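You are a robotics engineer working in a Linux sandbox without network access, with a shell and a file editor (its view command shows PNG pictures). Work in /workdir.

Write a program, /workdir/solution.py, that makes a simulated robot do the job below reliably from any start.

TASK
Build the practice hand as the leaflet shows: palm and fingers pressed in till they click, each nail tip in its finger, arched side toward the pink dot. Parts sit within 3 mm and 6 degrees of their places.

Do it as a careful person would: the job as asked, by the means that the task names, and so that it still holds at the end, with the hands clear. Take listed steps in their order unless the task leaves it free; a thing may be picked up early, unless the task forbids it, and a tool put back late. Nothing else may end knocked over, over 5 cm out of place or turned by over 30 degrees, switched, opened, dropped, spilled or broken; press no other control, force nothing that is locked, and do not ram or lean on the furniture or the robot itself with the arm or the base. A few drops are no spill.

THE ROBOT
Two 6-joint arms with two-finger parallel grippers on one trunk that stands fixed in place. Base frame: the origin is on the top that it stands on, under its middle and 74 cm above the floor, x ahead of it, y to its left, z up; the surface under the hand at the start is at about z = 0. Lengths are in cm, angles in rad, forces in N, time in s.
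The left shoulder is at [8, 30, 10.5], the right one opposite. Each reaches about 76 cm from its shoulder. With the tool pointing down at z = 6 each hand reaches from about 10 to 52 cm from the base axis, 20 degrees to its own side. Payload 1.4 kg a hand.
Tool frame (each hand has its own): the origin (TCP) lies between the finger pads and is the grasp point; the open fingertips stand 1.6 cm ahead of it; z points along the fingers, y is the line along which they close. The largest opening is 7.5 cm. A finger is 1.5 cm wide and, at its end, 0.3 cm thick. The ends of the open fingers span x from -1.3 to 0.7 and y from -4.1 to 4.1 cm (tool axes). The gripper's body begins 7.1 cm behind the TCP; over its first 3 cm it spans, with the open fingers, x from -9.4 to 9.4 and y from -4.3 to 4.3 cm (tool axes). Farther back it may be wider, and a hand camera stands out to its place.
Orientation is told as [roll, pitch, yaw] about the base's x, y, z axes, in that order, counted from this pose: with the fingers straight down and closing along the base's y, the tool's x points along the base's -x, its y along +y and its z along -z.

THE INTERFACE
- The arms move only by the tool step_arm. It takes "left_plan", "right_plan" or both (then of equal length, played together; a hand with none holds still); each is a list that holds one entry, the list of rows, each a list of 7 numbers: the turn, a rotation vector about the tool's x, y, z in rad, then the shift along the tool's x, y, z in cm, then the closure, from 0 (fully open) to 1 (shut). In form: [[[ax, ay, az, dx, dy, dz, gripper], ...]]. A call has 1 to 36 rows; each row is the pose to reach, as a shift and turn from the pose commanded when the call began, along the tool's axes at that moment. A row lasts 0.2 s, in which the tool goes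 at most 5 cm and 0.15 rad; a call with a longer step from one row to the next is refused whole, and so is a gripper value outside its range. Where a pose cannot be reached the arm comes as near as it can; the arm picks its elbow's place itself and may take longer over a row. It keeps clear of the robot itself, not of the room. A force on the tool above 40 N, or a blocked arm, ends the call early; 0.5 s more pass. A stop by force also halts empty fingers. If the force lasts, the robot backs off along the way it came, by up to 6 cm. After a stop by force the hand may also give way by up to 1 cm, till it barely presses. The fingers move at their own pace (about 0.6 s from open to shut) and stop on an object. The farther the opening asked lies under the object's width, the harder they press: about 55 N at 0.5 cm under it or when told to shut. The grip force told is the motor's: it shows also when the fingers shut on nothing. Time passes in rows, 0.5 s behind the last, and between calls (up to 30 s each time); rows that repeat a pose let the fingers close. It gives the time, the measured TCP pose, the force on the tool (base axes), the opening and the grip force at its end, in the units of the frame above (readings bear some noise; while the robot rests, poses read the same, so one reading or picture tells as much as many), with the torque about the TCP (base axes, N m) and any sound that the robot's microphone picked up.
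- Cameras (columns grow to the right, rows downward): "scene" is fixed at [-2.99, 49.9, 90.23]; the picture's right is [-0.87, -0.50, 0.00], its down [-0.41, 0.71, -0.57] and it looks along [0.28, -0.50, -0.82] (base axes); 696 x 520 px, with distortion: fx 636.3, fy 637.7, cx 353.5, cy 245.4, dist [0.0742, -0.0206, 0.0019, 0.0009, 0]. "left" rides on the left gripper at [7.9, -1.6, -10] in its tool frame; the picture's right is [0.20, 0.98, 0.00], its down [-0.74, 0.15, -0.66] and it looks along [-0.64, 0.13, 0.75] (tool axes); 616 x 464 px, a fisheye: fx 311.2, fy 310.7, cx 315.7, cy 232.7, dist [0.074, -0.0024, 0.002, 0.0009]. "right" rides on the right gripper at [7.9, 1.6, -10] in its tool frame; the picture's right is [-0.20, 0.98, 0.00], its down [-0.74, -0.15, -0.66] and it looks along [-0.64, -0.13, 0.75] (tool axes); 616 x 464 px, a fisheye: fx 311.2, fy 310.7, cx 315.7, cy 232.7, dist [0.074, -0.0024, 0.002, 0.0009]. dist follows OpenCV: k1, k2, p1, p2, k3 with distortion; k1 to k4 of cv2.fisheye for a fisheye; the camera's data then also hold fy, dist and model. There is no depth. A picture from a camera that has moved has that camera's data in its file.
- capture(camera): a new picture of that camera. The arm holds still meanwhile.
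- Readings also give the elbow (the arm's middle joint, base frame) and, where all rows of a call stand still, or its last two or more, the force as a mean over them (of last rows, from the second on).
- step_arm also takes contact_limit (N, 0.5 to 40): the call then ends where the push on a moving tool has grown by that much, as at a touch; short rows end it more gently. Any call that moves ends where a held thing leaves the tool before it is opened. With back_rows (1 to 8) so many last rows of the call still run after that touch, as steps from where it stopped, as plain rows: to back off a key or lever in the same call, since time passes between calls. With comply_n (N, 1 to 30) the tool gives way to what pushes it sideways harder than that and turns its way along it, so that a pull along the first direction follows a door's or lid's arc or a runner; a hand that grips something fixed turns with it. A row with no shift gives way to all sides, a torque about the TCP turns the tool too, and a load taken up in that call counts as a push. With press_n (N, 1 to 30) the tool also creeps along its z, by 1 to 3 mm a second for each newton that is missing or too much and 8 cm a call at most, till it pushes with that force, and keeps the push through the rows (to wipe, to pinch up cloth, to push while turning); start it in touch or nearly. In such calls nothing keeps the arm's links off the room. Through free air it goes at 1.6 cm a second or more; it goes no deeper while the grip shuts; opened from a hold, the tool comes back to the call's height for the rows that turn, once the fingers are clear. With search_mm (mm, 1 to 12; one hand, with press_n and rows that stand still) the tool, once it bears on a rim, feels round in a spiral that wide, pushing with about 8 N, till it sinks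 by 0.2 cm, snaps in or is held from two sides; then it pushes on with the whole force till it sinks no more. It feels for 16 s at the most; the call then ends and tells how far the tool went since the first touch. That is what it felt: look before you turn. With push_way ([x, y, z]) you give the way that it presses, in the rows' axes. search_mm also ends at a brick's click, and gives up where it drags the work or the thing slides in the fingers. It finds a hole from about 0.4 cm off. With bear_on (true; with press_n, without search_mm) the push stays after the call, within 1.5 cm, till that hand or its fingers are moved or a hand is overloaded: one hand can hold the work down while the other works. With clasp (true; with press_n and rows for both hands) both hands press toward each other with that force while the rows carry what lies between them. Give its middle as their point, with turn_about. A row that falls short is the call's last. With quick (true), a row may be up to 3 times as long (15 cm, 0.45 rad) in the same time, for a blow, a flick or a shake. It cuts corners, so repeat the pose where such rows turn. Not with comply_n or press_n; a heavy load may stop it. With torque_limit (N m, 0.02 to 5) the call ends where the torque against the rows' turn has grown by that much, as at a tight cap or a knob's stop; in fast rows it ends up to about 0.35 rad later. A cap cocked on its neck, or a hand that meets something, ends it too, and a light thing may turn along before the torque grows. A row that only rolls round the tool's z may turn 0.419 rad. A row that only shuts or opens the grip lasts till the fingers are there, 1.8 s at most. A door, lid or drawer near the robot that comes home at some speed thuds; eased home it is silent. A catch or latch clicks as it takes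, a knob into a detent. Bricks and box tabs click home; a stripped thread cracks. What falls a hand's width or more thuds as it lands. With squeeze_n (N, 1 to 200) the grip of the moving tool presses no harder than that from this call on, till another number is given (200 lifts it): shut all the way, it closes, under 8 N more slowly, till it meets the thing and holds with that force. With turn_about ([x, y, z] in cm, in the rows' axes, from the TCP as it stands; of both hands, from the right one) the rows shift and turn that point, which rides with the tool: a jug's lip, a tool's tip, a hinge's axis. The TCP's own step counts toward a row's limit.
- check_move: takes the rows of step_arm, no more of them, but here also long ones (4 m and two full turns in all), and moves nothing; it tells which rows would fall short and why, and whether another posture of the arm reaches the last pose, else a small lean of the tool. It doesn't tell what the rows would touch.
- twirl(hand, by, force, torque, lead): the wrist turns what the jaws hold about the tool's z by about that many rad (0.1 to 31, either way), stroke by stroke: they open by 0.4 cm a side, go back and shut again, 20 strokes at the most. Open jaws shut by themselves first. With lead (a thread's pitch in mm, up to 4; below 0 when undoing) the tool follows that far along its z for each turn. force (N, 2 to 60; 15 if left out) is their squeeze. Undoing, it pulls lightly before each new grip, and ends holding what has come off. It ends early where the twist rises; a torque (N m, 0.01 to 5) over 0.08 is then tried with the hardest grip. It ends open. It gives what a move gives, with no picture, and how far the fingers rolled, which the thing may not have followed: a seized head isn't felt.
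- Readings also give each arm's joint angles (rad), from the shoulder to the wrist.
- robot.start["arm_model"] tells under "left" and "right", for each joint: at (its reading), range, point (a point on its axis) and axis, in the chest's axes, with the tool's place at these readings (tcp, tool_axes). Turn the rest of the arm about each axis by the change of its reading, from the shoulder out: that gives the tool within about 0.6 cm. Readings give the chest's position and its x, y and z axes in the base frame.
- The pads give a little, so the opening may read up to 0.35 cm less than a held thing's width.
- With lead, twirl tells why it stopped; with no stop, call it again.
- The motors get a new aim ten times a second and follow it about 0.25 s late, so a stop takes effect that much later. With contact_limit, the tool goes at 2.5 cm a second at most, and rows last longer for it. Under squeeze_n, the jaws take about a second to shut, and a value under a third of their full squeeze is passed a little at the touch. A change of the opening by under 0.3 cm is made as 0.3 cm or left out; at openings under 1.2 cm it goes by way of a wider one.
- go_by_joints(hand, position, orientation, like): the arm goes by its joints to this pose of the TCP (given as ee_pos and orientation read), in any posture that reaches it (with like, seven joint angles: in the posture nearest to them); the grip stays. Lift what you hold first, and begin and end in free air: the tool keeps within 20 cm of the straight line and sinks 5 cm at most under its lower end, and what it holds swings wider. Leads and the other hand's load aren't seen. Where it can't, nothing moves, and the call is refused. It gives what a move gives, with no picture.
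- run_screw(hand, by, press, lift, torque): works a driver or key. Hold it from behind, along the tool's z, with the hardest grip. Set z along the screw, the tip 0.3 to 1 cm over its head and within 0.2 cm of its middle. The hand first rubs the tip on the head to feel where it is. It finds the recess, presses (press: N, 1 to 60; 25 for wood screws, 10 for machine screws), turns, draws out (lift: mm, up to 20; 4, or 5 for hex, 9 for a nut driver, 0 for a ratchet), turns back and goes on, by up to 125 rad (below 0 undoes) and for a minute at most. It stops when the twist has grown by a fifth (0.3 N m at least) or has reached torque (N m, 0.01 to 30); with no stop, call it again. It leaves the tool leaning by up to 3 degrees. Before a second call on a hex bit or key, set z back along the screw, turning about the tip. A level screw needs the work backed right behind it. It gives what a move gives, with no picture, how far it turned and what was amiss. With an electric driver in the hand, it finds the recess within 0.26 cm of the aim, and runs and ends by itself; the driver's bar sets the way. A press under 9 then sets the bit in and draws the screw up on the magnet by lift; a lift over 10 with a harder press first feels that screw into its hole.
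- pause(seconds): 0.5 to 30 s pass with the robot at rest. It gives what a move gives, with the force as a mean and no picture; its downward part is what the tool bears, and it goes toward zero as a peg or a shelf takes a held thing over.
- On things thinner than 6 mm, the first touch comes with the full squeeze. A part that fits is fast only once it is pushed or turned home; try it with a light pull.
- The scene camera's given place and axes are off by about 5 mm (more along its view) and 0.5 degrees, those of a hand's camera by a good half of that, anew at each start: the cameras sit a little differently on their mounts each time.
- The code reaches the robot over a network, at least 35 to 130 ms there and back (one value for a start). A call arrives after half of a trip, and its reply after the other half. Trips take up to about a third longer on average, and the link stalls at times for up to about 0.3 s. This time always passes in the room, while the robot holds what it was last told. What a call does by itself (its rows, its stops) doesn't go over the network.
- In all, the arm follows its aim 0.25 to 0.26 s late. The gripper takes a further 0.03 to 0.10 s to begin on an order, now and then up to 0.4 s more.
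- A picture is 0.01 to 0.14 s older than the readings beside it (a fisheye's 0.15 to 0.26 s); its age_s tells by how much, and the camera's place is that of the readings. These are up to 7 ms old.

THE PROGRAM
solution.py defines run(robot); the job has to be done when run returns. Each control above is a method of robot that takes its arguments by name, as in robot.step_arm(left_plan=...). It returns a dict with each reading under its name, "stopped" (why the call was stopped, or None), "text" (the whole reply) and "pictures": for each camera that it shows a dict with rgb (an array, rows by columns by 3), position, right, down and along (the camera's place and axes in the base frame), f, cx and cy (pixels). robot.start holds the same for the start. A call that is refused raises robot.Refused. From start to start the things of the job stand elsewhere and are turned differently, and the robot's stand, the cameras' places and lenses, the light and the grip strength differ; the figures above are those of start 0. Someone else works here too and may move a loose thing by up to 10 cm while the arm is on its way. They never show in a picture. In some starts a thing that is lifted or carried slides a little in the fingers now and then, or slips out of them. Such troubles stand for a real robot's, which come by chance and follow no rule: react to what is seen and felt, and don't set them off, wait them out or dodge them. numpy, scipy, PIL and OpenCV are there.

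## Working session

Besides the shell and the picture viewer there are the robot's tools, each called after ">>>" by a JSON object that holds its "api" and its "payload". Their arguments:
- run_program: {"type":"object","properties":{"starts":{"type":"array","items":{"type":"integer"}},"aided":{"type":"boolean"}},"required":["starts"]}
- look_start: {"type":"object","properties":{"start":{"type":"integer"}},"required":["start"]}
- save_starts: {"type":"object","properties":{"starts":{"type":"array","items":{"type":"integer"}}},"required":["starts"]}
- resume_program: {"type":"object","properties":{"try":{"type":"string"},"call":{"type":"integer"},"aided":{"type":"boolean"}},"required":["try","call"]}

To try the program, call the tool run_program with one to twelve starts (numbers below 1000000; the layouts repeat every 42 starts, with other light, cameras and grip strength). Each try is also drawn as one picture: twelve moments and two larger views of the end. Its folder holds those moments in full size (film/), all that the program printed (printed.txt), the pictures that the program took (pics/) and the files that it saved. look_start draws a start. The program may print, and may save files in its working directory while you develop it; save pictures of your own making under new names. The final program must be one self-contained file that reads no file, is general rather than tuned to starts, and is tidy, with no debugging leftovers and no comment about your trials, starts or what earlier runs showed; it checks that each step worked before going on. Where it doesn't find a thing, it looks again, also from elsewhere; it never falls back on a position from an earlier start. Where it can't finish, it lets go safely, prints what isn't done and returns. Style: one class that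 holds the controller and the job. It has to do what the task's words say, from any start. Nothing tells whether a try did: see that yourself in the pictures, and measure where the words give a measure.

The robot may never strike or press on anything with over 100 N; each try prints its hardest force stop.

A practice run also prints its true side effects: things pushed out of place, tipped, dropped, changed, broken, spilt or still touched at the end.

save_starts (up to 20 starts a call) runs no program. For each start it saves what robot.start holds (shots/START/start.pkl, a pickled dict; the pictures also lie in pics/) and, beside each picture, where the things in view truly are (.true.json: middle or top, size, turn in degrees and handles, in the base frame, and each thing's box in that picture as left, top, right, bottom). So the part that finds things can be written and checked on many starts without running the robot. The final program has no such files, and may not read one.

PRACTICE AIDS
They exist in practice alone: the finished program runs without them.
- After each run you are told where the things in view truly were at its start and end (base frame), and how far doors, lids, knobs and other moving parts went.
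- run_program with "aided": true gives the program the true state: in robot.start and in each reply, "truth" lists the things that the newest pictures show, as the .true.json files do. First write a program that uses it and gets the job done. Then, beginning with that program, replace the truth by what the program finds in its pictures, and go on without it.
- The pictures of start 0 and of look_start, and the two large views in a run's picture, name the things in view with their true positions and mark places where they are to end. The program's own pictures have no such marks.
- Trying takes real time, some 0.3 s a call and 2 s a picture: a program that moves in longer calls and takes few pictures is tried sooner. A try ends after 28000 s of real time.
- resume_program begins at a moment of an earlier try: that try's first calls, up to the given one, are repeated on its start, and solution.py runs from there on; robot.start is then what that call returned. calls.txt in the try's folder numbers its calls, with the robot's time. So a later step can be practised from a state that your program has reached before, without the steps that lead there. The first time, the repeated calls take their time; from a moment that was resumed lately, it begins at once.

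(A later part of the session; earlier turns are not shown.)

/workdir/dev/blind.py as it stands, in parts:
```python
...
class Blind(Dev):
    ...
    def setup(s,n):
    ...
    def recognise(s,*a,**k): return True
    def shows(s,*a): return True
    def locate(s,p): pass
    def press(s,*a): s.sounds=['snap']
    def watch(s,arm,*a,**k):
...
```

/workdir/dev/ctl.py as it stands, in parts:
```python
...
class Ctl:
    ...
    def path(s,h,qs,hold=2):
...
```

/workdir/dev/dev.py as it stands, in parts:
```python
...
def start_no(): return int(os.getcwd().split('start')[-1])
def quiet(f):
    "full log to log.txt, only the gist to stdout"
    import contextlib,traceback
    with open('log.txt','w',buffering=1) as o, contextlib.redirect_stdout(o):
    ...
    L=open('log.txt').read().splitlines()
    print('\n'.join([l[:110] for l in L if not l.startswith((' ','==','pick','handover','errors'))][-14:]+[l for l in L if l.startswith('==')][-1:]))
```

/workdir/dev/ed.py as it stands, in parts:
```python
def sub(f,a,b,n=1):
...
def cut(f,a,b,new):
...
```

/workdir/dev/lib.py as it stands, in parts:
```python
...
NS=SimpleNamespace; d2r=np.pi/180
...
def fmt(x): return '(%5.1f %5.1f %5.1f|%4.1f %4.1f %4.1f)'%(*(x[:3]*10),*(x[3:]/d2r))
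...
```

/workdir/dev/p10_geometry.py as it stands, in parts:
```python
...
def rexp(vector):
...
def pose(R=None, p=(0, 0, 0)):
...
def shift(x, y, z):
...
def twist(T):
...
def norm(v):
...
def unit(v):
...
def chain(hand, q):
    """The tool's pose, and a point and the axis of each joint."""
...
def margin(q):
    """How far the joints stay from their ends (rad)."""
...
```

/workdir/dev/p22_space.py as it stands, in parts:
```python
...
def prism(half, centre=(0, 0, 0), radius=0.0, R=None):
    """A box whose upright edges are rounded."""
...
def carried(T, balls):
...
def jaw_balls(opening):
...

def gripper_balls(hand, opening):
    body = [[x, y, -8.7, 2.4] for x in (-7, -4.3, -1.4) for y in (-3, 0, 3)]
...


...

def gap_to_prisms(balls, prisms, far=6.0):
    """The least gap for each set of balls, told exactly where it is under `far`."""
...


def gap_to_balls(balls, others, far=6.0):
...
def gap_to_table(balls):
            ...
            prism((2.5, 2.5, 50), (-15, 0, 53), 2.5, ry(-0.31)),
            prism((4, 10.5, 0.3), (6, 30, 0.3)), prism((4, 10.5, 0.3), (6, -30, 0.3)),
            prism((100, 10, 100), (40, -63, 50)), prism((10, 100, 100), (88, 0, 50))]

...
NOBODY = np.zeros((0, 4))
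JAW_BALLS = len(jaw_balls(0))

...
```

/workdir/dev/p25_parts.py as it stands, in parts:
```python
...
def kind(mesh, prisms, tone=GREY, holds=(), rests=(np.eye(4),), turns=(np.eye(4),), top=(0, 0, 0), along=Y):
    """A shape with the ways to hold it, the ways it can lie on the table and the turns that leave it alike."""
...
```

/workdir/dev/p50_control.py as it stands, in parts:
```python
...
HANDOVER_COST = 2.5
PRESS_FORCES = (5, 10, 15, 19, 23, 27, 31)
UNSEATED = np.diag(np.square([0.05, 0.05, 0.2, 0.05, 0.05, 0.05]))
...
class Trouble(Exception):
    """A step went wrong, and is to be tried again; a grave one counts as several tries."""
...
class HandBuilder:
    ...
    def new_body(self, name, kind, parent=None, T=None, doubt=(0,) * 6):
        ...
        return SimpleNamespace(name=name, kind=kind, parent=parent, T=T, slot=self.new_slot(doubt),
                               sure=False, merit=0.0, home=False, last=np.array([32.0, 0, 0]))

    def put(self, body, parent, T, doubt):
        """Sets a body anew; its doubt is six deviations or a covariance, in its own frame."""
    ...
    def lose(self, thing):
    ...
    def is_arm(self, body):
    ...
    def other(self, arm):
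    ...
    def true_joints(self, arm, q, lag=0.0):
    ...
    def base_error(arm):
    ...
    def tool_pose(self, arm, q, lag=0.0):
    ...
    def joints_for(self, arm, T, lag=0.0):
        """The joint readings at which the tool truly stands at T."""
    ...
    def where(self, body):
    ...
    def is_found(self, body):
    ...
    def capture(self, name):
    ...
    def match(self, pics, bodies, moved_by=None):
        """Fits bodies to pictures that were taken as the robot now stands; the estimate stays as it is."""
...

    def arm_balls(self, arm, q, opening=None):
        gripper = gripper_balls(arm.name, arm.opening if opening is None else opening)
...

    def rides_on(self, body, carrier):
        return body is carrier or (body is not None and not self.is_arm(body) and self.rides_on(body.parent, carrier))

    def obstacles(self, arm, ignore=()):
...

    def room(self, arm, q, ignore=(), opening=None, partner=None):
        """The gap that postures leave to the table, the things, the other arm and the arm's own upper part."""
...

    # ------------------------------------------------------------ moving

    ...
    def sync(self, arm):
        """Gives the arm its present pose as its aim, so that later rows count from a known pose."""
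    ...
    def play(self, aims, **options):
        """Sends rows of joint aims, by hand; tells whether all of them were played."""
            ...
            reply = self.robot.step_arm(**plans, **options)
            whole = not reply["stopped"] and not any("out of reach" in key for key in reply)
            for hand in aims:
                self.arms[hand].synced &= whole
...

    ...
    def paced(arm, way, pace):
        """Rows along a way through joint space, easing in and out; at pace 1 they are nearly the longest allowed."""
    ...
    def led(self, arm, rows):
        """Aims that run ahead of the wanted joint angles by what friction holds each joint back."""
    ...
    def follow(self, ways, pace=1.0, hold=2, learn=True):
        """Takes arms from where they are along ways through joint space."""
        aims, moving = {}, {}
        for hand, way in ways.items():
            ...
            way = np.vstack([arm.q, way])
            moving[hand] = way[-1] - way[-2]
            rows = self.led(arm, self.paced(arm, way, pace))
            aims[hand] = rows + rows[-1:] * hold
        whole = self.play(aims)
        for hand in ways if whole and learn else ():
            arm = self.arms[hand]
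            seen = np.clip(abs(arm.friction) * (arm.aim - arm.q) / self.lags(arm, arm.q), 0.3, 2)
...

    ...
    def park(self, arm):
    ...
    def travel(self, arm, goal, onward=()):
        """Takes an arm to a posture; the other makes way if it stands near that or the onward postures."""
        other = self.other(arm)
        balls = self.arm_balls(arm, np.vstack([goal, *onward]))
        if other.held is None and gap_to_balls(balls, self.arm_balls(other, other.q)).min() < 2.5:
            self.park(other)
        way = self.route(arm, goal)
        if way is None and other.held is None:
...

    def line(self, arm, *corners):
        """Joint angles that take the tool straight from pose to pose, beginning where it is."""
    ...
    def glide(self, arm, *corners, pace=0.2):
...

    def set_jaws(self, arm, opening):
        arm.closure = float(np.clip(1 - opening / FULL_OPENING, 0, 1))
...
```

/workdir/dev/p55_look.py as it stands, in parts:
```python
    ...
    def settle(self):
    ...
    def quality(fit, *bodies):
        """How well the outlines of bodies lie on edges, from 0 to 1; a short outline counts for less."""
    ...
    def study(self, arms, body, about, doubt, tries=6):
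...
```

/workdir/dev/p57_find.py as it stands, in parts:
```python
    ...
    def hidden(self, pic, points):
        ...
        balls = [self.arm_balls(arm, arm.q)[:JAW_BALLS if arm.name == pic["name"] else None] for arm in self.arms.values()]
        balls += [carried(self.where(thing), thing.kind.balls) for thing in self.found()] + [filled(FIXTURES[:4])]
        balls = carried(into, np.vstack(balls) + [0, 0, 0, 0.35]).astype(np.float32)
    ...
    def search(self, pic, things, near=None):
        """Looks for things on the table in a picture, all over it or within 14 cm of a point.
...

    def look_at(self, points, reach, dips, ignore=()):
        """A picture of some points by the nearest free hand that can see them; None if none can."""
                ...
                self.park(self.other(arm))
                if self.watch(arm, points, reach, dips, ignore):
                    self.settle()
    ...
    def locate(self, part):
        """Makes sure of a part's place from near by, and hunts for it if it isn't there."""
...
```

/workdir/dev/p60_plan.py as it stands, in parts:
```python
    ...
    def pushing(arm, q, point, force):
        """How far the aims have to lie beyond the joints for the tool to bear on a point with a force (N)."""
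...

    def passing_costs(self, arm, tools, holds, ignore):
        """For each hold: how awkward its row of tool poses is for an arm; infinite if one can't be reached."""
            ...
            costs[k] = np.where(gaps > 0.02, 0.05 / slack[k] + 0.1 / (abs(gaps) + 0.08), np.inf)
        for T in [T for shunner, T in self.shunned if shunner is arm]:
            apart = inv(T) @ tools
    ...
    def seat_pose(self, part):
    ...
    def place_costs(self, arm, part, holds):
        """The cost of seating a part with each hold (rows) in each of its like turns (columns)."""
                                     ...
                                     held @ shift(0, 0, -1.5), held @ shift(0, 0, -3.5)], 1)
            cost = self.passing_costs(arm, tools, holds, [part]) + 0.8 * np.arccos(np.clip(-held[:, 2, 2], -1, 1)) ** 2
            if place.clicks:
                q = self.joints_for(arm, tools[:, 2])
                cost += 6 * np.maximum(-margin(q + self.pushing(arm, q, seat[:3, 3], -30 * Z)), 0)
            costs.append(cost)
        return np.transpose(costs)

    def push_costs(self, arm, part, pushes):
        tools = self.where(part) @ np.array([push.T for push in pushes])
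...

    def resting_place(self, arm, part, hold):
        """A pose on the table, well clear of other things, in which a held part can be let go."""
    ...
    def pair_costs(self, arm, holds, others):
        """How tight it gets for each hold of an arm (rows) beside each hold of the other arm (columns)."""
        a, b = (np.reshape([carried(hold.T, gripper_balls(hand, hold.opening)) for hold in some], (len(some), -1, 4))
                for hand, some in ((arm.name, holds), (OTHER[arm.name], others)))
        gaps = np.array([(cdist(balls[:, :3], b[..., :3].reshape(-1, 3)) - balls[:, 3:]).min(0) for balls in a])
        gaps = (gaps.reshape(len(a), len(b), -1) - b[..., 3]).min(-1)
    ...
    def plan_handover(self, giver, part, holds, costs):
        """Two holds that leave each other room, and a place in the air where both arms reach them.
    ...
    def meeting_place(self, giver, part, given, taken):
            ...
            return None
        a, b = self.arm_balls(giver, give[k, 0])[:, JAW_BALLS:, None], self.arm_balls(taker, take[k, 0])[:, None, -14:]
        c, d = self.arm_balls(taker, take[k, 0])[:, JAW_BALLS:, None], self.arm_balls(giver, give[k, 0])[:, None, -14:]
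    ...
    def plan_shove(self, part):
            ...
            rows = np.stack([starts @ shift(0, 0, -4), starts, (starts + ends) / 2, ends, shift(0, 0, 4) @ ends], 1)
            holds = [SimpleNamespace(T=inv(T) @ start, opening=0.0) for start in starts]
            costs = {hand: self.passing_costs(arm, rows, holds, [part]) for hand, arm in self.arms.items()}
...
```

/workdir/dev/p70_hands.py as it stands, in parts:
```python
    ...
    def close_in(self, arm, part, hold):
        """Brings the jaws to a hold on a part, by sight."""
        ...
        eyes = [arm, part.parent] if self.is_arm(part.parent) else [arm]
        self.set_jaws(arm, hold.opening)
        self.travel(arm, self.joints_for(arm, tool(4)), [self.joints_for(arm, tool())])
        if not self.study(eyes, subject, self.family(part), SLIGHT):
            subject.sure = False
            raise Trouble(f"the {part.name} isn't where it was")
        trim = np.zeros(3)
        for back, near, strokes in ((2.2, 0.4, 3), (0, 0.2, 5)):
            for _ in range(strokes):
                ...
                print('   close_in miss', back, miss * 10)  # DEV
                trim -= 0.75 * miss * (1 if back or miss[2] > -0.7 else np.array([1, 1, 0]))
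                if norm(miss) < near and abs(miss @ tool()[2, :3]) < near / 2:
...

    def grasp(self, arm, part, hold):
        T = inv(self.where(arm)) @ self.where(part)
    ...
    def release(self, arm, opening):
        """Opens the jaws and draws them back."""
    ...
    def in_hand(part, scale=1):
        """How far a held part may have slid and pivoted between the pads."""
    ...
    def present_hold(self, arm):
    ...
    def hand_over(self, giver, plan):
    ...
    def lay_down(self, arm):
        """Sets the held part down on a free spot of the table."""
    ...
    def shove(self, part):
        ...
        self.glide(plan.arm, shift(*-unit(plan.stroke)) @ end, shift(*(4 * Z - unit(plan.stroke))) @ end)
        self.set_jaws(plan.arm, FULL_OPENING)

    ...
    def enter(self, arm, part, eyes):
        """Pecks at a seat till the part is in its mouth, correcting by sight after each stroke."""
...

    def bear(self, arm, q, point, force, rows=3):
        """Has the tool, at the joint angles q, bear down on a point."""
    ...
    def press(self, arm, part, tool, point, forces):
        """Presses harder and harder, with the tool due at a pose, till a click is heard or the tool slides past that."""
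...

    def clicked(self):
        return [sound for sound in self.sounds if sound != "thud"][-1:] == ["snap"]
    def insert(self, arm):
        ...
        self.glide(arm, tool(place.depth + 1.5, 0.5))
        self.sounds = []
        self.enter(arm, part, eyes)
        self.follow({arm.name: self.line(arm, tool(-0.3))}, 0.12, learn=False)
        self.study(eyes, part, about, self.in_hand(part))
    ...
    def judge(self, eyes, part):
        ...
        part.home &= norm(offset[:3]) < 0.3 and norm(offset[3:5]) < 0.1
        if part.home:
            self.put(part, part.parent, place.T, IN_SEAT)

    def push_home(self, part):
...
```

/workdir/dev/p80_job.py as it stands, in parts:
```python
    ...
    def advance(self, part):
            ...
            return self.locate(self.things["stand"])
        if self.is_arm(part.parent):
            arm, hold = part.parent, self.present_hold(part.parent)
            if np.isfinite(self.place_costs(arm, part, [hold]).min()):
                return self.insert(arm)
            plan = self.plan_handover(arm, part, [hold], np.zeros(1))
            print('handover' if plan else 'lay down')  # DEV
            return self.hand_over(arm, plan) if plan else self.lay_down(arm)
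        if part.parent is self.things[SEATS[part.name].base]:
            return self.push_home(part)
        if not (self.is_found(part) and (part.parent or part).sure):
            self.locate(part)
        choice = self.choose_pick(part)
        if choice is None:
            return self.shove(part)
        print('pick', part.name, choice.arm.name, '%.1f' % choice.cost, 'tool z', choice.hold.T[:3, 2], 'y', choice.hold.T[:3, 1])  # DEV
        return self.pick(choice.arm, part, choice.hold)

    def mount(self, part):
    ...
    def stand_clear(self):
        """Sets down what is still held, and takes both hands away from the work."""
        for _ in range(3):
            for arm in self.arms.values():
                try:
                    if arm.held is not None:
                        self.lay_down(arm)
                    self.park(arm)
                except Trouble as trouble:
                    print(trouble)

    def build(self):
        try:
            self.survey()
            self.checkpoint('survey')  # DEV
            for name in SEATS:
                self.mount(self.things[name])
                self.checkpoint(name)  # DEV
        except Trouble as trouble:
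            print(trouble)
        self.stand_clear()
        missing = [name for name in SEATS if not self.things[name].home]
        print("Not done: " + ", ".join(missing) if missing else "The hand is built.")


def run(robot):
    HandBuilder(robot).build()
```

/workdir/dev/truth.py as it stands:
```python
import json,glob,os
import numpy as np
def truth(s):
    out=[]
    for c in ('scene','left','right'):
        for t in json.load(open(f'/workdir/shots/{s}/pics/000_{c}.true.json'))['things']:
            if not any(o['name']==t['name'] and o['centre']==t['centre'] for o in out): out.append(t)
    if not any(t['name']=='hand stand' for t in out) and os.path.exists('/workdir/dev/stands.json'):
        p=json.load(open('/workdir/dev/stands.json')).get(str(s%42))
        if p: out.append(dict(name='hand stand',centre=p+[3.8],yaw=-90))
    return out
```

```bash
cd /workdir; cp solution.py dev/x_collide.py; cat > solution.py <<'EOF'
import sys; sys.path.insert(0,'/workdir/dev')
from dev import *
from x_collide import setup
def presses(robot):
    s=setup(robot); rng=np.random.default_rng(start_no())
    for rnd,want in enumerate({3:(1.0,),27:(0.7,),28:(0.85,)}[start_no()]):
        arm=s.arms['right']; s.park(s.other(arm)); s.set_jaws(arm,0); n=30000
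        R=rexp(np.c_[rng.uniform(-.8,.8,(n,2)),np.zeros(n)])@rz(rng.uniform(-3,3,n))@DOWN; p=rng.uniform([20,-25,0],[50,35,0],(n,3)); T=pose(R,p-R@[0,0,1.5])
        q=s.joints_for(arm,shift(0,0,4)@T); k=np.flatnonzero((margin(q)>0.45)&(gap_to_prisms(np.c_[p,np.full(n,4.)][:,None],s.obstacles(arm))>1))[:300]; k=k[s.room(arm,q[k])>2.9]
        g=s.pushing(arm,q[k],p[k],-Z); c=(g*g*STIFFNESS).sum(1)*100; k=k[abs(c-want).argmin()]
        s.travel(arm,q[k]); s.follow({arm.name:s.line(arm,shift(0,0,-1.5)@T[k])},0.15,learn=False); s.settle(); q0=arm.q; T0=s.where(arm); pt=app(T0,[0,0,1.5]); g=s.pushing(arm,q0,pt,-Z)
        print('compliance',(g*g*STIFFNESS).sum()*100,g)
        def tell(tag,f):
            r=s.reply; d=twist(inv(fk(arm.name,arm.q))@fk(arm.name,q0+f*g))
            print('  ',tag,'f',f,'lag %.1f cm %.2f'%(norm(d[:3]),norm(d[3:])),r[arm.name+'_wrist_force'],(s.where(arm)-T0)[:3,3],str(r['stopped'])[:60],[x for x in r if 'reach' in x])
        def reset():
            s.sync(arm); s.follow({arm.name:s.line(arm,shift(0,0,1.5)@T0)},0.3,learn=False); s.follow({arm.name:[q0]},0.15,learn=False); s.settle()
        for step,rows in ((1.5,2),(3,2),(3,8),(5,3)):
            for f in np.arange(step,34,step):
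                w=s.bear(arm,q0,pt,f,rows)
                if not w: break
            tell(f'steps {step} x{rows}',f); reset()
        for opt in ({},{'contact_limit':40},{'quick':True},{'comply_n':30},{'torque_limit':5}):
            s.play({arm.name:q0+np.arange(1,31)[:,None]*g},**opt); tell('ramp %s'%opt,30); reset()
        way=(fk(arm.name,arm.q)[:3,:3].T@-Z).tolist()
        for f in (20,28):
            s.play({arm.name:q0+np.minimum(np.arange(1,16),10)[:,None]*g*f/10},press_n=f,push_way=way); tell('ramp+press_n',f); s.settle(); tell('  after',f); reset()
        s.bear(arm,q0,pt,4)
        for f in range(8,31,3):
            way=(fk(arm.name,arm.aim)[:3,:3].T@-Z).tolist()
            w=s.play({arm.name:np.linspace(arm.aim,q0+f*g,3)[[1,2,2]]},press_n=f,push_way=way,bear_on=True); tell('steps+press_n',f)
            if not w: break
        reset()
def run(robot):
    quiet(lambda: presses(robot))
EOF
```

```text
(no output)
```

>>> {"api": "run_program", "payload": {"starts": [27,28,3], "aided": true}}

```text
start 27: the program ran to its end; ended at 189 s after 101 calls; force stops 0; side effects: none; picture: runs/031_start27/film.png
truly, at the start (base frame, cm): wrist cuff middle [37.2, 24.9, 0.5], turned 23.0 degrees; wrist piece middle [17.1, 27.8, 1.5], turned 66.0 degrees; yellow nail tip middle [23.0, -8.4, 2.2], turned -83.0 degrees; purple nail tip middle [24.7, -21.9, 2.2], turned -83.0 degrees; teal nail tip middle [23.5, -11.8, 2.2], turned -83.0 degrees; blue nail tip middle [24.3, -18.5, 2.2], turned -83.0 degrees; red nail tip middle [23.9, -15.2, 2.2], turned -83.0 degrees; palm middle [15.6, 10.0, 1.7], turned -34.0 degrees; long finger middle [39.2, -25.8, 5.3], turned -94.0 degrees; medium finger middle [40.0, -13.2, 4.8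], turned -94.0 degrees; medium finger middle [39.4, -21.6, 4.8], turned -94.0 degrees; short finger middle [30.9, -17.5, 0.9], turned -147.0 degrees; thumb middle [35.0, -2.9, 0.9], turned -103.0 degrees; finger rack middle [39.7, -17.4, 0.9], turned -94.0 degrees; practice hand leaflet middle [62.6, -23.4, 13.3], turned -85.0 degrees; hand stand middle [31.0, 10.0, 3.8], turned -90.0 degrees
truly, at the end (base frame, cm): wrist cuff middle [37.2, 24.9, 0.5], turned 23.0 degrees; wrist piece middle [17.1, 27.8, 1.5], turned 66.0 degrees; purple nail tip middle [24.7, -21.9, 2.2], turned -83.0 degrees; teal nail tip middle [23.5, -11.8, 2.2], turned -83.0 degrees; blue nail tip middle [24.3, -18.5, 2.2], turned -83.0 degrees; red nail tip middle [23.9, -15.2, 2.2], turned -83.0 degrees; palm middle [15.6, 10.0, 1.7], turned -34.0 degrees; long finger middle [39.2, -25.8, 5.3], turned -94.0 degrees; medium finger middle [40.0, -13.2, 4.8], turned -94.0 degrees; medium finger middle [39.4, -21.6, 4.8], turned -94.0 degrees; short finger middle [30.9, -17.5, 0.9], turned -147.0 degrees; thumb middle [35.0, -2.9, 0.9], turned -103.0 degrees; hand stand middle [31.0, 10.0, 3.8], turned -90.0 degrees; tip rack middle [23.9, -15.2, 0.7], turned -83.0 degrees; finger rack middle [39.7, -17.4, 0.9], turned -94.0 degrees
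compliance 0.7104807075669939 [ 0.     0.007  0.005  0.013 -0.002 -0.002]

start 28: the program ran to its end; ended at 161 s after 84 calls; force stops 0; side effects: none; picture: runs/031_start28/film.png
truly, at the start (base frame, cm): wrist cuff middle [34.8, 11.8, 0.5], turned -140.0 degrees; wrist piece middle [44.9, 18.1, 1.5], turned -97.0 degrees; palm middle [50.3, 0.6, 1.7], turned -170.0 degrees; long finger middle [42.1, -41.3, 5.3], turned -85.0 degrees; medium finger middle [40.9, -28.8, 4.8], turned -85.0 degrees; medium finger middle [41.7, -37.1, 4.8], turned -85.0 degrees; short finger middle [55.3, -32.7, 0.9], turned -48.0 degrees; thumb middle [51.5, -20.7, 0.9], turned -57.0 degrees; finger rack middle [41.3, -32.9, 0.9], turned -85.0 degrees; tip rack middle [18.3, -19.2, 0.7], turned -59.0 degrees; hand stand middle [36.0, -5.0, 3.8], turned -90.0 degrees; practice hand leaflet middle [71.0, -25.2, 13.3], turned -88.0 degrees
truly, at the end (base frame, cm): wrist cuff middle [34.8, 11.8, 0.5], turned -140.0 degrees; wrist piece middle [44.9, 18.1, 1.5], turned -97.0 degrees; palm middle [50.3, 0.6, 1.7], turned -170.0 degrees; long finger middle [42.1, -41.3, 5.3], turned -85.0 degrees; medium finger middle [40.9, -28.8, 4.8], turned -85.0 degrees; medium finger middle [41.7, -37.1, 4.8], turned -85.0 degrees; short finger middle [55.3, -32.7, 0.9], turned -48.0 degrees; thumb middle [51.5, -20.7, 0.9], turned -57.0 degrees; hand stand middle [36.0, -5.0, 3.8], turned -90.0 degrees; tip rack middle [18.3, -19.2, 0.7], turned -59.0 degrees
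compliance 0.855896030933356 [ 0.     0.007  0.005  0.016  0.003 -0.001]

start 3: the program ran to its end; ended at 170 s after 90 calls; force stops 1, the hardest at 43 N; side effects: none; picture: runs/031_start3/film.png
truly, at the start (base frame, cm): wrist cuff middle [22.5, 25.0, 0.5], turned 179.0 degrees; wrist piece middle [48.0, 8.5, 1.5], turned 176.0 degrees; yellow nail tip middle [30.5, -16.0, 2.2], turned -113.0 degrees; purple nail tip middle [25.3, -28.5, 2.2], turned -113.0 degrees; teal nail tip middle [29.2, -19.1, 2.2], turned -113.0 degrees; blue nail tip middle [26.6, -25.4, 2.2], turned -113.0 degrees; red nail tip middle [27.9, -22.2, 2.2], turned -113.0 degrees; palm middle [45.3, 30.4, 1.7], turned 107.0 degrees; long finger middle [43.1, -28.0, 5.3], turned -79.0 degrees; medium finger middle [40.7, -15.6, 4.8], turned -79.0 degrees; medium finger middle [42.3, -23.9, 4.8], turned -79.0 degrees; short finger middle [46.9, 4.0, 0.9], turned 70.0 degrees; thumb middle [34.7, 24.3, 0.9], turned -87.0 degrees; finger rack middle [41.5, -19.7, 0.9], turned -79.0 degrees; tip rack middle [27.9, -22.2, 0.7], turned -113.0 degrees; practice hand leaflet middle [60.5, -27.1, 13.3], turned -96.0 degrees
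truly, at the end (base frame, cm): wrist cuff middle [22.5, 25.0, 0.5], turned 179.0 degrees; wrist piece middle [48.0, 8.5, 1.5], turned 176.0 degrees; yellow nail tip middle [30.5, -16.0, 2.2], turned -113.0 degrees; purple nail tip middle [25.3, -28.5, 2.2], turned -113.0 degrees; teal nail tip middle [29.2, -19.1, 2.2], turned -113.0 degrees; blue nail tip middle [26.6, -25.4, 2.2], turned -113.0 degrees; red nail tip middle [27.9, -22.2, 2.2], turned -113.0 degrees; palm middle [45.3, 30.4, 1.7], turned 107.0 degrees; long finger middle [43.1, -28.0, 5.3], turned -79.0 degrees; medium finger middle [40.7, -15.6, 4.8], turned -79.0 degrees; medium finger middle [42.3, -23.9, 4.8], turned -79.0 degrees; short finger middle [46.9, 4.0, 0.9], turned 70.0 degrees; thumb middle [34.7, 24.3, 0.9], turned -87.0 degrees; hand stand middle [31.0, 5.0, 3.8], turned -90.0 degrees; tip rack middle [27.9, -22.2, 0.7], turned -113.0 degrees; finger rack middle [41.5, -19.7, 0.9], turned -79.0 degrees
compliance 0.9379047974713179 [ 0.     0.006  0.005  0.02   0.002 -0.003]
```

```bash
cd /workdir; cat runs/031_*/log.txt | cut -c1-190
```

```text
compliance 0.7104807075669939 [ 0.     0.007  0.005  0.013 -0.002 -0.002]
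   steps 1.5 x2 f 18.0 lag 14.3 cm 0.45 [0.3, -0.9, 4.0] [-0.19  0.01  0.2 ] stopped in row 3 (right hand): the arm was blocked (hand on  []
   steps 3 x2 f 21 lag 16.3 cm 0.51 [0.9, -0.6, 4.0] [-0.26 -0.26  0.14] stopped in row 3 (right hand): the arm was blocked (hand on  []
   steps 3 x8 f 21 lag 16.4 cm 0.52 [0.1, -1.3, 4.5] [-0.19 -0.09  0.17] stopped in row 9 (right hand): the arm was blocked (hand on  []
   steps 5 x3 f 20 lag 15.7 cm 0.49 [0.8, -1.1, 3.2] [-0.19 -0.17  0.16] stopped in row 4 (right hand): the arm was blocked (hand on  []
   ramp {} f 30 lag 22.5 cm 0.74 [-0.8, -1.9, 5.8] [-0.31 -0.25  0.11] stopped in row 30 (right hand): the arm was blocked (hand on []
   ramp {'contact_limit': 40} f 30 lag 22.5 cm 0.74 [-0.7, -3.5, 3.9] [-0.27 -0.15  0.09] stopped in row 30 (right hand): the arm was blocked (hand on []
   ramp {'quick': True} f 30 lag 22.4 cm 0.74 [0.1, -3.5, 4.3] [-0.28 -0.28  0.07] stopped in row 30 (right hand): the arm was blocked (hand on []
   ramp {'comply_n': 30} f 30 lag 22.4 cm 0.74 [-0.4, -3.1, 4.5] [-0.25 -0.25  0.08] stopped in row 30 (right hand): the arm was blocked (hand on []
   ramp {'torque_limit': 5} f 30 lag 22.2 cm 0.73 [-0.1, -0.5, 2.5] [-0.27 -0.42 -0.04] stopped in row 30 (right hand): the arm was blocked (hand on []
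   ramp+press_n f 20 lag 14.2 cm 0.47 [-4.4, -8.6, 25.5] [-0.55 -0.68 -1.29] None []
     after f 20 lag 14.2 cm 0.47 [-3.4, -7.9, 25.9] [-0.55 -0.68 -1.29] None []
   ramp+press_n f 28 lag 21.1 cm 0.72 [-1.0, -5.1, 4.3] [-0.21 -0.24  0.09] stopped in row 10 (right hand): the arm was blocked (hand on []
     after f 28 lag 21.2 cm 0.72 [-0.7, -4.5, 1.0] [-0.22 -0.2   0.17] None []
   steps+press_n f 8 lag 6.3 cm 0.19 [0.4, -1.2, 9.4] [-0.26 -0.33 -0.02] None []
   steps+press_n f 11 lag 8.5 cm 0.26 [-1.1, -2.8, 12.5] [-0.29 -0.43 -0.16] None []
   steps+press_n f 14 lag 10.6 cm 0.33 [-0.5, -0.3, 17.7] [-0.34 -0.53 -0.27] None []
   steps+press_n f 17 lag 12.7 cm 0.40 [-1.0, -3.1, 19.6] [-0.4 -0.6 -0.4] None []
   steps+press_n f 20 lag 14.6 cm 0.46 [-1.5, -3.6, 21.6] [-0.53 -0.79 -0.71] None []
   steps+press_n f 23 lag 17.7 cm 0.56 [0.3, 0.3, 4.0] [-0.2  -0.3   0.07] stopped in row 3 (right hand): the arm was blocked (hand on  []
compliance 0.855896030933356 [ 0.     0.007  0.005  0.016  0.003 -0.001]
   steps 1.5 x2 f 10.5 lag 10.0 cm 0.30 [-1.4, -1.3, 1.2] [ 0.03 -0.02  0.05] stopped in row 3 (right hand): the arm was blocked (hand on  []
   steps 3 x2 f 12 lag 11.3 cm 0.34 [-1.4, 0.1, 1.3] [ 0.   -0.11  0.07] stopped in row 3 (right hand): the arm was blocked (hand on  []
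   steps 3 x8 f 12 lag 11.3 cm 0.34 [-1.0, -0.9, 2.4] [-0.02 -0.02  0.04] stopped in row 9 (right hand): the arm was blocked (hand on  []
   steps 5 x3 f 10 lag 9.5 cm 0.28 [-0.5, -0.7, 2.4] [-0.01 -0.05  0.08] stopped in row 4 (right hand): the arm was blocked (hand on  []
   ramp {} f 30 lag 26.3 cm 0.86 [-0.4, -0.8, 2.2] [-0.03 -0.11 -0.06] stopped in row 30 (right hand): the arm was blocked (hand on []
   ramp {'contact_limit': 40} f 30 lag 26.2 cm 0.85 [0.1, -0.5, 1.1] [-0.06 -0.2  -0.16] stopped in row 29 (right hand): the arm was blocked (hand on []
   ramp {'quick': True} f 30 lag 26.2 cm 0.85 [-0.7, 1.3, 1.3] [-0.08 -0.25 -0.12] stopped in row 29 (right hand): the arm was blocked (hand on []
   ramp {'comply_n': 30} f 30 lag 26.1 cm 0.85 [0.0, 1.1, 2.3] [-0.05 -0.31 -0.18] stopped in row 30 (right hand): the arm was blocked (hand on []
   ramp {'torque_limit': 5} f 30 lag 26.3 cm 0.86 [-1.9, -0.7, 1.6] [-0.01 -0.13 -0.08] stopped in row 30 (right hand): the arm was blocked (hand on []
   ramp+press_n f 20 lag 18.2 cm 0.60 [-0.1, -1.4, 1.7] [ 0.06 -0.13 -0.19] stopped in row 12 (right hand): the arm was blocked (hand on []
     after f 20 lag 18.3 cm 0.60 [-1.2, -5.4, 1.5] [ 0.1  -0.08 -0.02] None []
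   ramp+press_n f 28 lag 24.7 cm 0.84 [-2.4, -2.9, 1.5] [-0.14 -0.09 -0.2 ] stopped in row 9 (right hand): the arm was blocked (hand on  []
     after f 28 lag 24.8 cm 0.84 [-2.8, -5.2, 1.4] [-0.11 -0.03 -0.04] None []
   steps+press_n f 8 lag 7.4 cm 0.22 [-1.3, 0.7, 9.9] [-0.09 -0.17 -0.13] None []
   steps+press_n f 11 lag 10.4 cm 0.32 [-0.9, -1.5, 2.3] [-0.1  -0.05  0.05] stopped in row 3 (right hand): the arm was blocked (hand on  []
compliance 0.9379047974713179 [ 0.     0.006  0.005  0.02   0.002 -0.003]
   steps 1.5 x2 f 12.0 lag 12.4 cm 0.40 [-0.3, -1.1, 1.7] [-0.06  0.17  0.28] stopped in row 3 (right hand): the arm was blocked (hand on  []
   steps 3 x2 f 15 lag 15.3 cm 0.50 [-0.6, -2.7, 2.0] [-0.14  0.17  0.22] stopped in row 3 (right hand): the arm was blocked (hand on  []
   steps 3 x8 f 15 lag 15.3 cm 0.50 [-0.4, -2.4, 2.4] [-0.17  0.14  0.25] stopped in row 9 (right hand): the arm was blocked (hand on  []
   steps 5 x3 f 15 lag 15.2 cm 0.50 [-0.3, -2.6, 2.9] [-0.18  0.07  0.23] stopped in row 4 (right hand): the arm was blocked (hand on  []
   ramp {} f 30 lag 27.8 cm 0.96 [-1.6, -5.3, 4.5] [-0.74 -0.68 -0.03] stopped in row 30 (right hand): the arm was blocked (hand on []
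   ramp {'contact_limit': 40} f 30 lag 28.2 cm 0.98 [0.2, -5.7, 4.7] [-0.56 -0.28  0.07] stopped in row 28 (right hand): the arm was blocked (hand on []
   ramp {'quick': True} f 30 lag 27.6 cm 0.96 [0.6, -2.5, 4.2] [-0.83 -0.73 -0.14] stopped in row 30 (right hand): the arm was blocked (hand on []
   ramp {'comply_n': 30} f 30 lag 27.8 cm 0.96 [-0.3, -3.2, 3.7] [-0.7  -0.55 -0.07] stopped in row 29 (right hand): the arm was blocked (hand on []
   ramp {'torque_limit': 5} f 30 lag 27.9 cm 0.96 [0.6, -1.7, 3.5] [-0.63 -0.48 -0.08] stopped in row 29 (right hand): the arm was blocked (hand on []
   ramp+press_n f 20 lag 19.7 cm 0.71 [1.7, -3.0, 2.2] [-0.29  0.01  0.07] stopped in row 12 (right hand): the arm was blocked (hand on []
     after f 20 lag 19.9 cm 0.71 [-0.4, -3.7, 2.3] [-0.25  0.09  0.21] None []
   ramp+press_n f 28 lag 26.7 cm 0.99 [0.2, -0.7, 0.7] [-0.43 -0.08  0.05] stopped in row 9 (right hand): the force on the tool passed  []
     after f 28 lag 26.9 cm 1.00 [-1.0, -4.5, 3.3] [-0.39  0.04  0.27] None []
   steps+press_n f 8 lag 8.1 cm 0.26 [-0.3, -0.1, 10.6] [-0.22  0.05 -0.02] None []
   steps+press_n f 11 lag 10.8 cm 0.35 [-1.2, -3.1, 14.8] [-0.39 -0.02 -0.29] None []
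   steps+press_n f 14 lag 13.6 cm 0.45 [-2.0, -1.5, 15.6] [-0.55 -0.03 -0.42] None []
   steps+press_n f 17 lag 17.2 cm 0.57 [-0.5, -2.4, 3.0] [-0.16  0.14  0.29] stopped in row 3 (right hand): the arm was blocked (hand on  []
```

```bash
cd /workdir/dev
cat > /tmp/e.py <<'EOF'
import sys; sys.path.insert(0,'/workdir/dev')
from ed import *
# ---- body model
cut('p22_space.py','def gripper_balls','def gap_to_prisms','''def gripper_balls(hand, *openings):
    body = [[x, y, -8.7, 2.4] for x in (-7, -4.3, -1.4) for y in (-3, 0, 3)]
    motor = [[-4.4, 0, -12.5, 3.6], [-4.4, 0, -16.6, 4.0]]
    camera = [[x, -0.2 * x * SIDE[hand], z, r] for x, z, r in ((1, -14, 1.5), (4.5, -12.7, 1.5), (8.2, -10.9, 2))]
    return np.vstack([*map(jaw_balls, openings), body, motor, camera])


def link_balls(hand, q):
    _, p, axes = chain(hand, q)
    upper, elbow, pitch, wrist = (p[..., k, :] for k in (1, 2, 3, 4))
    along, side = unit(pitch - elbow), axes[..., 2, :]
    crook = elbow + 1.4 * along + 5.8 * np.cross(along, side)
    fork = elbow + 4.5 * along + 3.8 * np.cross(along, side)
    centres = ([upper + (elbow - upper) * t for t in (0, 0.2, 0.4, 0.6, 0.8, 1)] + [fork - 3.2 * side, fork + 3.2 * side]
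               + [crook + (pitch - crook) * t for t in (0.05, 0.25, 0.45, 0.65, 0.83, 1)]
               + [wrist + 5.5 * axes[..., 4, :], (pitch + wrist) / 2 + 4 * axes[..., 4, :]])
    radii = [6, 4.5, 4, 4, 4.5, 5.4, 4.8, 4.8, 4.5, 4.2, 4.2, 4, 4, 4.6, 4.3, 3.3]
    centres = np.stack(centres, -2)
    return np.concatenate([centres, np.broadcast_to(np.c_[radii], centres.shape[:-1] + (1,))], -1)


''')
sub('p22_space.py','''prism((4, 10.5, 0.3), (6, 30, 0.3)), prism((4, 10.5, 0.3), (6, -30, 0.3)),
''','''*[prism((4.2, 10.5, 0.9), (6, y, 0.9)) for y in (-30, 30)],
            *[prism((4.5, 4.5, 4), (6, y, 4), 4) for y in (-30, 30)],
''')
sub('p22_space.py','JAW_BALLS = len(jaw_balls(0))','JAW_BALLS, BODY_BALLS, LINK_BALLS = len(jaw_balls(0)), len(gripper_balls("left")), len(link_balls("left", LOW))')
sub('p57_find.py','FIXTURES[:4]','FIXTURES[:6]')
cut('p50_control.py','    def arm_balls','    def rides_on','''    def arm_balls(self, arm, q, openings=None):
        gripper = gripper_balls(arm.name, *(openings or [arm.opening]))
        q, base = self.true_joints(arm, q), self.base_error(arm)
        links = link_balls(arm.name, q)
        links[..., :3] = links[..., :3] @ base[:3, :3].T + base[:3, 3]
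        return np.concatenate([carried(base @ fk(arm.name, q), gripper), links], -2)

''')
cut('p50_control.py','    def room(','    # ------------------------------------------------------------ moving','''    def room(self, arm, q, ignore=(), openings=None, partner=None):
        """The gap that postures leave to the table, the things, the other arm and the arm's own upper part."""
        other = self.other(arm)
        jaws, body, upper, fore = np.split(self.arm_balls(arm, q, openings), [-LINK_BALLS - BODY_BALLS, -LINK_BALLS, 4 - LINK_BALLS], -2)
        if arm.held is not None and not any(arm.held is i for i in ignore):
            jaws = np.concatenate([carried(self.tool_pose(arm, q) @ arm.held.T, arm.held.kind.balls), jaws], -2)
        hand = np.concatenate([jaws[..., ::3, :], body], -2)[..., None, :]
        upper = np.concatenate([upper, fore[..., :1, :]], -2)[..., None, :, :]
        own = (norm(hand[..., :3] - upper[..., :3]) - hand[..., 3] - upper[..., 3]).min((-1, -2))
        balls = np.concatenate([jaws, np.concatenate([body, fore], -2) + [0, 0, 0, 0.7]], -2)
        partner = self.arm_balls(other, other.q) if partner is None else partner
        return np.min([gap_to_table(balls), gap_to_prisms(balls, self.obstacles(arm, ignore), 3.0),
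                       gap_to_balls(balls, partner, 3.0), own], 0)

''')
cut('p60_plan.py','    def passing_costs','        for T in [T for shunner','''    def compliance(self, arm, q, point):
        """How far the aim has to run ahead for each newton of downward push (cm)."""
        return 100 * (self.pushing(arm, q, point, Z) ** 2 * STIFFNESS).sum(-1)

    def passing_costs(self, arm, tools, holds, ignore, least=0.02):
        """For each hold: how awkward its row of tool poses is for an arm; infinite if one can't be reached."""
        q = self.joints_for(arm, tools)
        slack, costs = margin(q).min(-1), np.full(len(q), np.inf)
        spans = np.array([(hold.opening, hold.width) for hold in holds])
        for span in np.unique(spans[slack > 0.04], axis=0):
            k = np.flatnonzero((slack > 0.04) & (spans == span).all(1))
            gaps = self.room(arm, q[k], ignore, list(set(span)), NOBODY).min(-1) - least
            costs[k] = np.where(gaps > 0, 0.05 / slack[k] + 0.1 / (abs(gaps) + 0.08), np.inf)
''')
sub('p60_plan.py','''cost = self.passing_costs(arm, tools, holds, [part]) + 0.8''','''cost = self.passing_costs(arm, tools, holds, [part], 0.15) + 0.8''')
sub('p60_plan.py','''                cost += 6 * np.maximum(-margin(q + self.pushing(arm, q, seat[:3, 3], -30 * Z)), 0)
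''','''                cost += self.press_costs(arm, q, seat[:3, 3])
''')
cut('p60_plan.py','    def push_costs','    def resting_place','''    def press_costs(self, arm, q, point):
        return (6 * np.maximum(-margin(q + self.pushing(arm, q, point, -30 * Z)), 0)
                + 4 * np.maximum(self.compliance(arm, q, point) - 0.45, 0))

    def push_costs(self, arm, part, pushes):
        tools = self.where(part) @ np.array([push.T for push in pushes])
        costs = 2 * self.press_costs(arm, self.joints_for(arm, tools), app(self.where(part), pushes[0].point))
        tools = np.stack([tools @ shift(0, 0, -4), shift(0, 0, -HOVER) @ tools], 1)
        return costs + self.passing_costs(arm, tools, pushes, [part], 0.15) + [push.cost for push in pushes]

''')
sub('p60_plan.py','''        a, b = (np.reshape([carried(hold.T, gripper_balls(hand, hold.opening)) for hold in some], (len(some), -1, 4))
                for hand, some in ((arm.name, holds), (OTHER[arm.name], others)))
''','''        a, b = (np.array([carried(hold.T, gripper_balls(hand, hold.opening, hold.width)) for hold in some])
                for hand, some in ((arm.name, holds), (OTHER[arm.name], others)))
        for balls in (a, b):
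            balls[:, -BODY_BALLS:, 3] += 0.5
''')
sub('p60_plan.py','[:, None, -14:]','[:, None, -LINK_BALLS:]',0)
sub('p60_plan.py','holds = [SimpleNamespace(T=inv(T) @ start, opening=0.0)','holds = [SimpleNamespace(T=inv(T) @ start, opening=0.0, width=0.0)')
# ---- moving
sub('p50_control.py','''            whole = not reply["stopped"] and not any("out of reach" in key for key in reply)
''','''            whole = not reply["stopped"] and not any(re.search("out of reach|leant on", key) and hand in key
                                                     for key in reply for hand in aims)
''')
sub('p50_control.py','''            moving[hand] = way[-1] - way[-2]
            rows = self.led(arm, self.paced(arm, way, pace))
            aims[hand] = rows + rows[-1:] * hold
        whole = self.play(aims)
        for hand in ways if whole and learn else ():
''','''            moving[hand], tracks[hand] = way[-1] - way[-2], self.paced(arm, way, pace)
            rows = self.led(arm, tracks[hand])
            aims[hand] = rows + rows[-1:] * hold
        whole = self.play(aims)
        for hand in () if whole else ways:
            reached = norm(tracks[hand] - self.arms[hand].q).argmin()
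            self.play({hand: tracks[hand][reached::-1][:int(5 / pace)]})
        for hand in ways if whole and learn else ():
''')
sub('p50_control.py','''        """Takes arms from where they are along ways through joint space."""
        aims, moving = {}, {}''','''        """Takes arms from where they are along ways through joint space; if hindered, they back off."""
        aims, moving, tracks = {}, {}, {}''')
sub('p50_control.py','''        other = self.other(arm)
        balls = self.arm_balls(arm, np.vstack([goal, *onward]))
''','''        other = self.other(arm)
        if margin(goal) < -0.01 or self.room(arm, goal, partner=NOBODY) < -0.1:
            raise Trouble(f"no room for the {arm.name} arm")
        balls = self.arm_balls(arm, np.vstack([goal, *onward]))
''')
sub('p50_control.py','''    def set_jaws(self, arm, opening):''','''    def ready_jaws(self, arm, opening):
        """Opens or shuts empty jaws where they meet nothing."""
        if abs(opening - arm.opening) > 0.2:
            if self.room(arm, arm.q, openings=list(np.linspace(arm.opening, opening, 4))) < 0.8:
                self.park(arm)
            self.set_jaws(arm, opening)

    def set_jaws(self, arm, opening):''')
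sub('p50_control.py','PRESS_FORCES = (5, 10, 15, 19, 23, 27, 31)','GRIP_FORCES, TOP_FORCES, LONGEST_LEAD = (10, 15, 19, 23, 27), (15, 20, 24, 28, 32, 36), 24.0')
sub('p70_hands.py','''        self.set_jaws(arm, hold.opening)
        self.travel(arm, self.joints_for(arm, tool(4))''','''        self.ready_jaws(arm, hold.opening)
        self.travel(arm, self.joints_for(arm, tool(4))''')
sub('p70_hands.py','''        trim = np.zeros(3)
        for back, near''','''        if self.room(arm, self.joints_for(arm, tool()), [part]) < -0.25:
            raise Trouble(f"no room for the jaws at the {part.name}")
        trim = np.zeros(3)
        for back, near''')
cut('p70_hands.py','''                trim -= 0.75 * miss''','    def grasp','''                trim -= 0.75 * miss * (1 if miss[2] > -0.7 else np.array([1, 1, 0]))
                if norm(miss) < near and abs(miss @ tool()[2, :3]) < near / 2 or norm(miss) > 3:
                    break
            if norm(miss) > 1.75 * near:
                self.glide(arm, tool(4))
                raise Trouble(f"the jaws don't get to the {part.name}")

''')
sub('p70_hands.py','(1 if miss[2] > -0.7 else np.array([1, 1, 0]))','(1 if back or miss[2] > -0.7 else np.array([1, 1, 0]))')
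sub('p70_hands.py','((2.2, 0.4, 3), (0, 0.2, 5))','((2.2, 0.4, 4), (0, 0.2, 5))')
sub('p70_hands.py',"self.set_jaws(plan.arm, FULL_OPENING)","self.ready_jaws(plan.arm, FULL_OPENING)")
cut('p70_hands.py','    def bear(','    def clicked','''    def press(self, arm, tool, point, forces):
        """Bears down on a point in ever harder pulses, till a click is heard or the tool slides past its due pose."""
        q, self.sounds = self.joints_for(arm, tool), []
        give, most = self.pushing(arm, q, point, -Z), LONGEST_LEAD / self.compliance(arm, q, point)
        for force in np.unique(np.minimum(forces, most)):
            pulse = np.r_[np.arange(2, force - 2, 3.5), force, force - 1, force, np.arange(force - 3, 2, -4.5), 2, 2]
            whole = self.play({arm.name: np.clip(q + pulse[:, None] * give, LOW, HIGH)})
            print('   press %.0f' % force, 'c %.2f' % (24 / most), (self.where(arm) - tool)[:3, 3] * 10, self.sounds)  # DEV
            if "snap" in self.sounds or not whole or (tool - self.where(arm))[2, 3] > 0.45:
                break

''')
cut('p70_hands.py','''        self.follow({arm.name: self.line(arm, tool(-0.3))}, 0.12, learn=False)''',None,'''        for _ in range(3):
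            self.follow({arm.name: self.line(arm, tool(self.offset(part)[2] + 0.2), tool(-0.3))}, 0.12, learn=False)
            self.study(eyes, part, about, self.in_hand(part))
            print('   down', fmt(self.offset(part)))  # DEV
            if self.offset(part)[2] < 0.4:
                break
        height = self.offset(part)[2]
        if place.clicks and not self.clicked():
            self.press(arm, shift(0, 0, -height) @ self.where(arm), self.seat_pose(part)[:3, 3], GRIP_FORCES)
        self.put(part, base, place.T, UNSEATED)
        self.release(arm, arm.hold.opening)
        self.settle()
        self.judge([self.capture(eye.name) for eye in eyes], part, height)

    def judge(self, pics, part, highest):
        """Sees whether a part is in its seat, how high it stands there, and whether it is home."""
        place, heights = SEATS[part.name], np.arange(0, max(highest, 0) + 0.25, 0.35)
        base, merits = self.things[place.base], []
        for height in heights:
            self.put(part, base, place.T @ shift(0, 0, height), UNSEATED)
            merits.append(self.quality(self.match(pics, self.family(part)), part) if len(heights) > 1 else 1)
        self.put(part, base, place.T @ shift(0, 0, heights[np.argmax(merits)]), UNSEATED)
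        if not self.recognise(pics, part, self.family(part), UNSEATED):
            self.lose(part)
            raise Trouble(f"the {part.name} doesn't show in its place")
        offset = self.offset(part)
        print('   released', fmt(offset), self.sounds)  # DEV
        part.home = self.clicked() if place.clicks else offset[2] < 0.15
        part.home &= norm(offset[:3]) < 0.3 and norm(offset[3:5]) < 0.1
        if part.home:
            self.put(part, base, place.T, IN_SEAT)

    def inspect_seat(self, part):
        """Takes a fresh look at a part's seat, with a free hand."""
        place, seat = SEATS[part.name], self.seat_pose(part)
        family = self.family(self.things[place.base])
        pic = self.look_at(app(seat, part.kind.balls[:, :3]), (14, 24), (0.1, 0.6), family, lambda ways: -ways @ seat[:3, 1])
        if pic is not None:
            self.judge([pic], part, place.depth)

    def push_home(self, part):
        """Presses on the top of a part that stands in its seat, with shut jaws."""
        pushes, place = part.kind.pushes, SEATS[part.name]
        costs = {hand: self.push_costs(arm, part, pushes) for hand, arm in self.arms.items()}
        arm = self.arms[min(costs, key=lambda hand: costs[hand].min())]
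        if not np.isfinite(costs[arm.name].min()):
            raise Trouble(f"no way to press on the {part.name}")
        push, height = pushes[costs[arm.name].argmin()], self.offset(part)[2]
        print('   push', arm.name, '%.1f' % costs[arm.name].min(), push.T[:3, 2], push.T[:3, 0])  # DEV
        self.close_in(arm, part, push)
        tool = shift(0, 0, -HOVER - height) @ self.where(part) @ push.T
        self.follow({arm.name: self.line(arm, tool)}, 0.1, learn=False)
        self.press(arm, tool, app(self.where(part), push.point), TOP_FORCES if place.clicks else (4,))
        self.glide(arm, shift(0, 0, 1.5) @ self.where(arm), shift(0, 0, 1.5) @ self.where(arm) @ shift(0, 0, -3))
        self.inspect_seat(part)

''')
sub('p70_hands.py','''            subject.sure = False
            raise Trouble(f"the {part.name} isn't where it was")
''','''            subject.sure = False
            raise Trouble(f"the {part.name} isn't where it was")
        subject.sure = True
''')
sub('p70_hands.py','''        if part.home:
            self.put(part, base, place.T, IN_SEAT)
''','''        part.sure = True
        if part.home:
            self.put(part, base, place.T, IN_SEAT)
''')
sub('p57_find.py','def look_at(self, points, reach, dips, ignore=()):','def look_at(self, points, reach, dips, ignore=(), prefer=None):')
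sub('p57_find.py','''                if self.watch(arm, points, reach, dips, ignore):''','''                self.ready_jaws(arm, max(arm.opening, 3.0))
                if self.watch(arm, points, reach, dips, ignore, prefer=prefer):''')
cut('p80_job.py','        if self.is_arm(part.parent):','        choice = self.choose_pick','''        if self.is_arm(part.parent):
            arm, hold = part.parent, self.present_hold(part.parent)
            cost = self.place_costs(arm, part, [hold]).min()
            plan = cost > 5.5 and self.plan_handover(arm, part, [hold], np.zeros(1))
            print('held %.1f' % cost, plan and '%.1f' % plan.cost)  # DEV
            if plan and plan.cost < cost:
                return self.hand_over(arm, plan)
            return self.insert(arm) if cost < 9 else self.lay_down(arm)
        base = self.things[SEATS[part.name].base]
        if part.parent is base:
            return self.push_home(part) if part.sure else self.inspect_seat(part)
        if not self.is_found(part) and norm(part.last - self.seat_pose(part)[:3, 3]) < 9 and part.maybe_seated:
            part.maybe_seated = False
            return self.inspect_seat(part)
        if not (self.is_found(part) and (part.parent or part).sure):
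            self.locate(part)
''')
sub('p80_job.py',' and norm(part.last - self.seat_pose(part)[:3, 3]) < 9 and part.maybe_seated',' and part.maybe_seated')
sub('p50_control.py','sure=False, merit=0.0, home=False,','sure=False, merit=0.0, home=False, maybe_seated=False,')
sub('p70_hands.py','''        self.sounds = []
        self.enter(''','''        self.sounds, part.maybe_seated = [], True
        self.enter(''')
sub('dev.py',"'pick','handover','errors'","'pick','held','errors','shove'")
sub('blind.py',"    def locate(s,p): pass\n","    def locate(s,p): p.sure=True\n    def match(s,*a): return NS(items=[])\n")
EOF
python /tmp/e.py; timeout 300 python blind.py 27 5 2>&1 | cut -c1-400
```

```text
27 cu:l0.7,noeye wr:<no room for the jaws a>,l0.7 pa:H,l0.3,noeye in:l0.4 mi:r1.3 ri:r1.1 th:H,l0.5 sh:H,r0.7 re:l1.4 pu:r1.0 ye:r0.9 te:r0.9 bl:r0.8 1086/33
5 cu:S,l0.6,noeye wr:r0.4 pa:S,H,r1.4 in:r0.4 mi:r1.2 ri:H,r3.0 th:H,H,l0.4 sh:H,H,r1.0 re:l1.1 pu:rE1.0 ye:l0.9 te:rE1.4 bl:L,<no way to set the blue>,L,<no way to set the blue>,L,<no way to set the blue>,FAIL 1177/38
```

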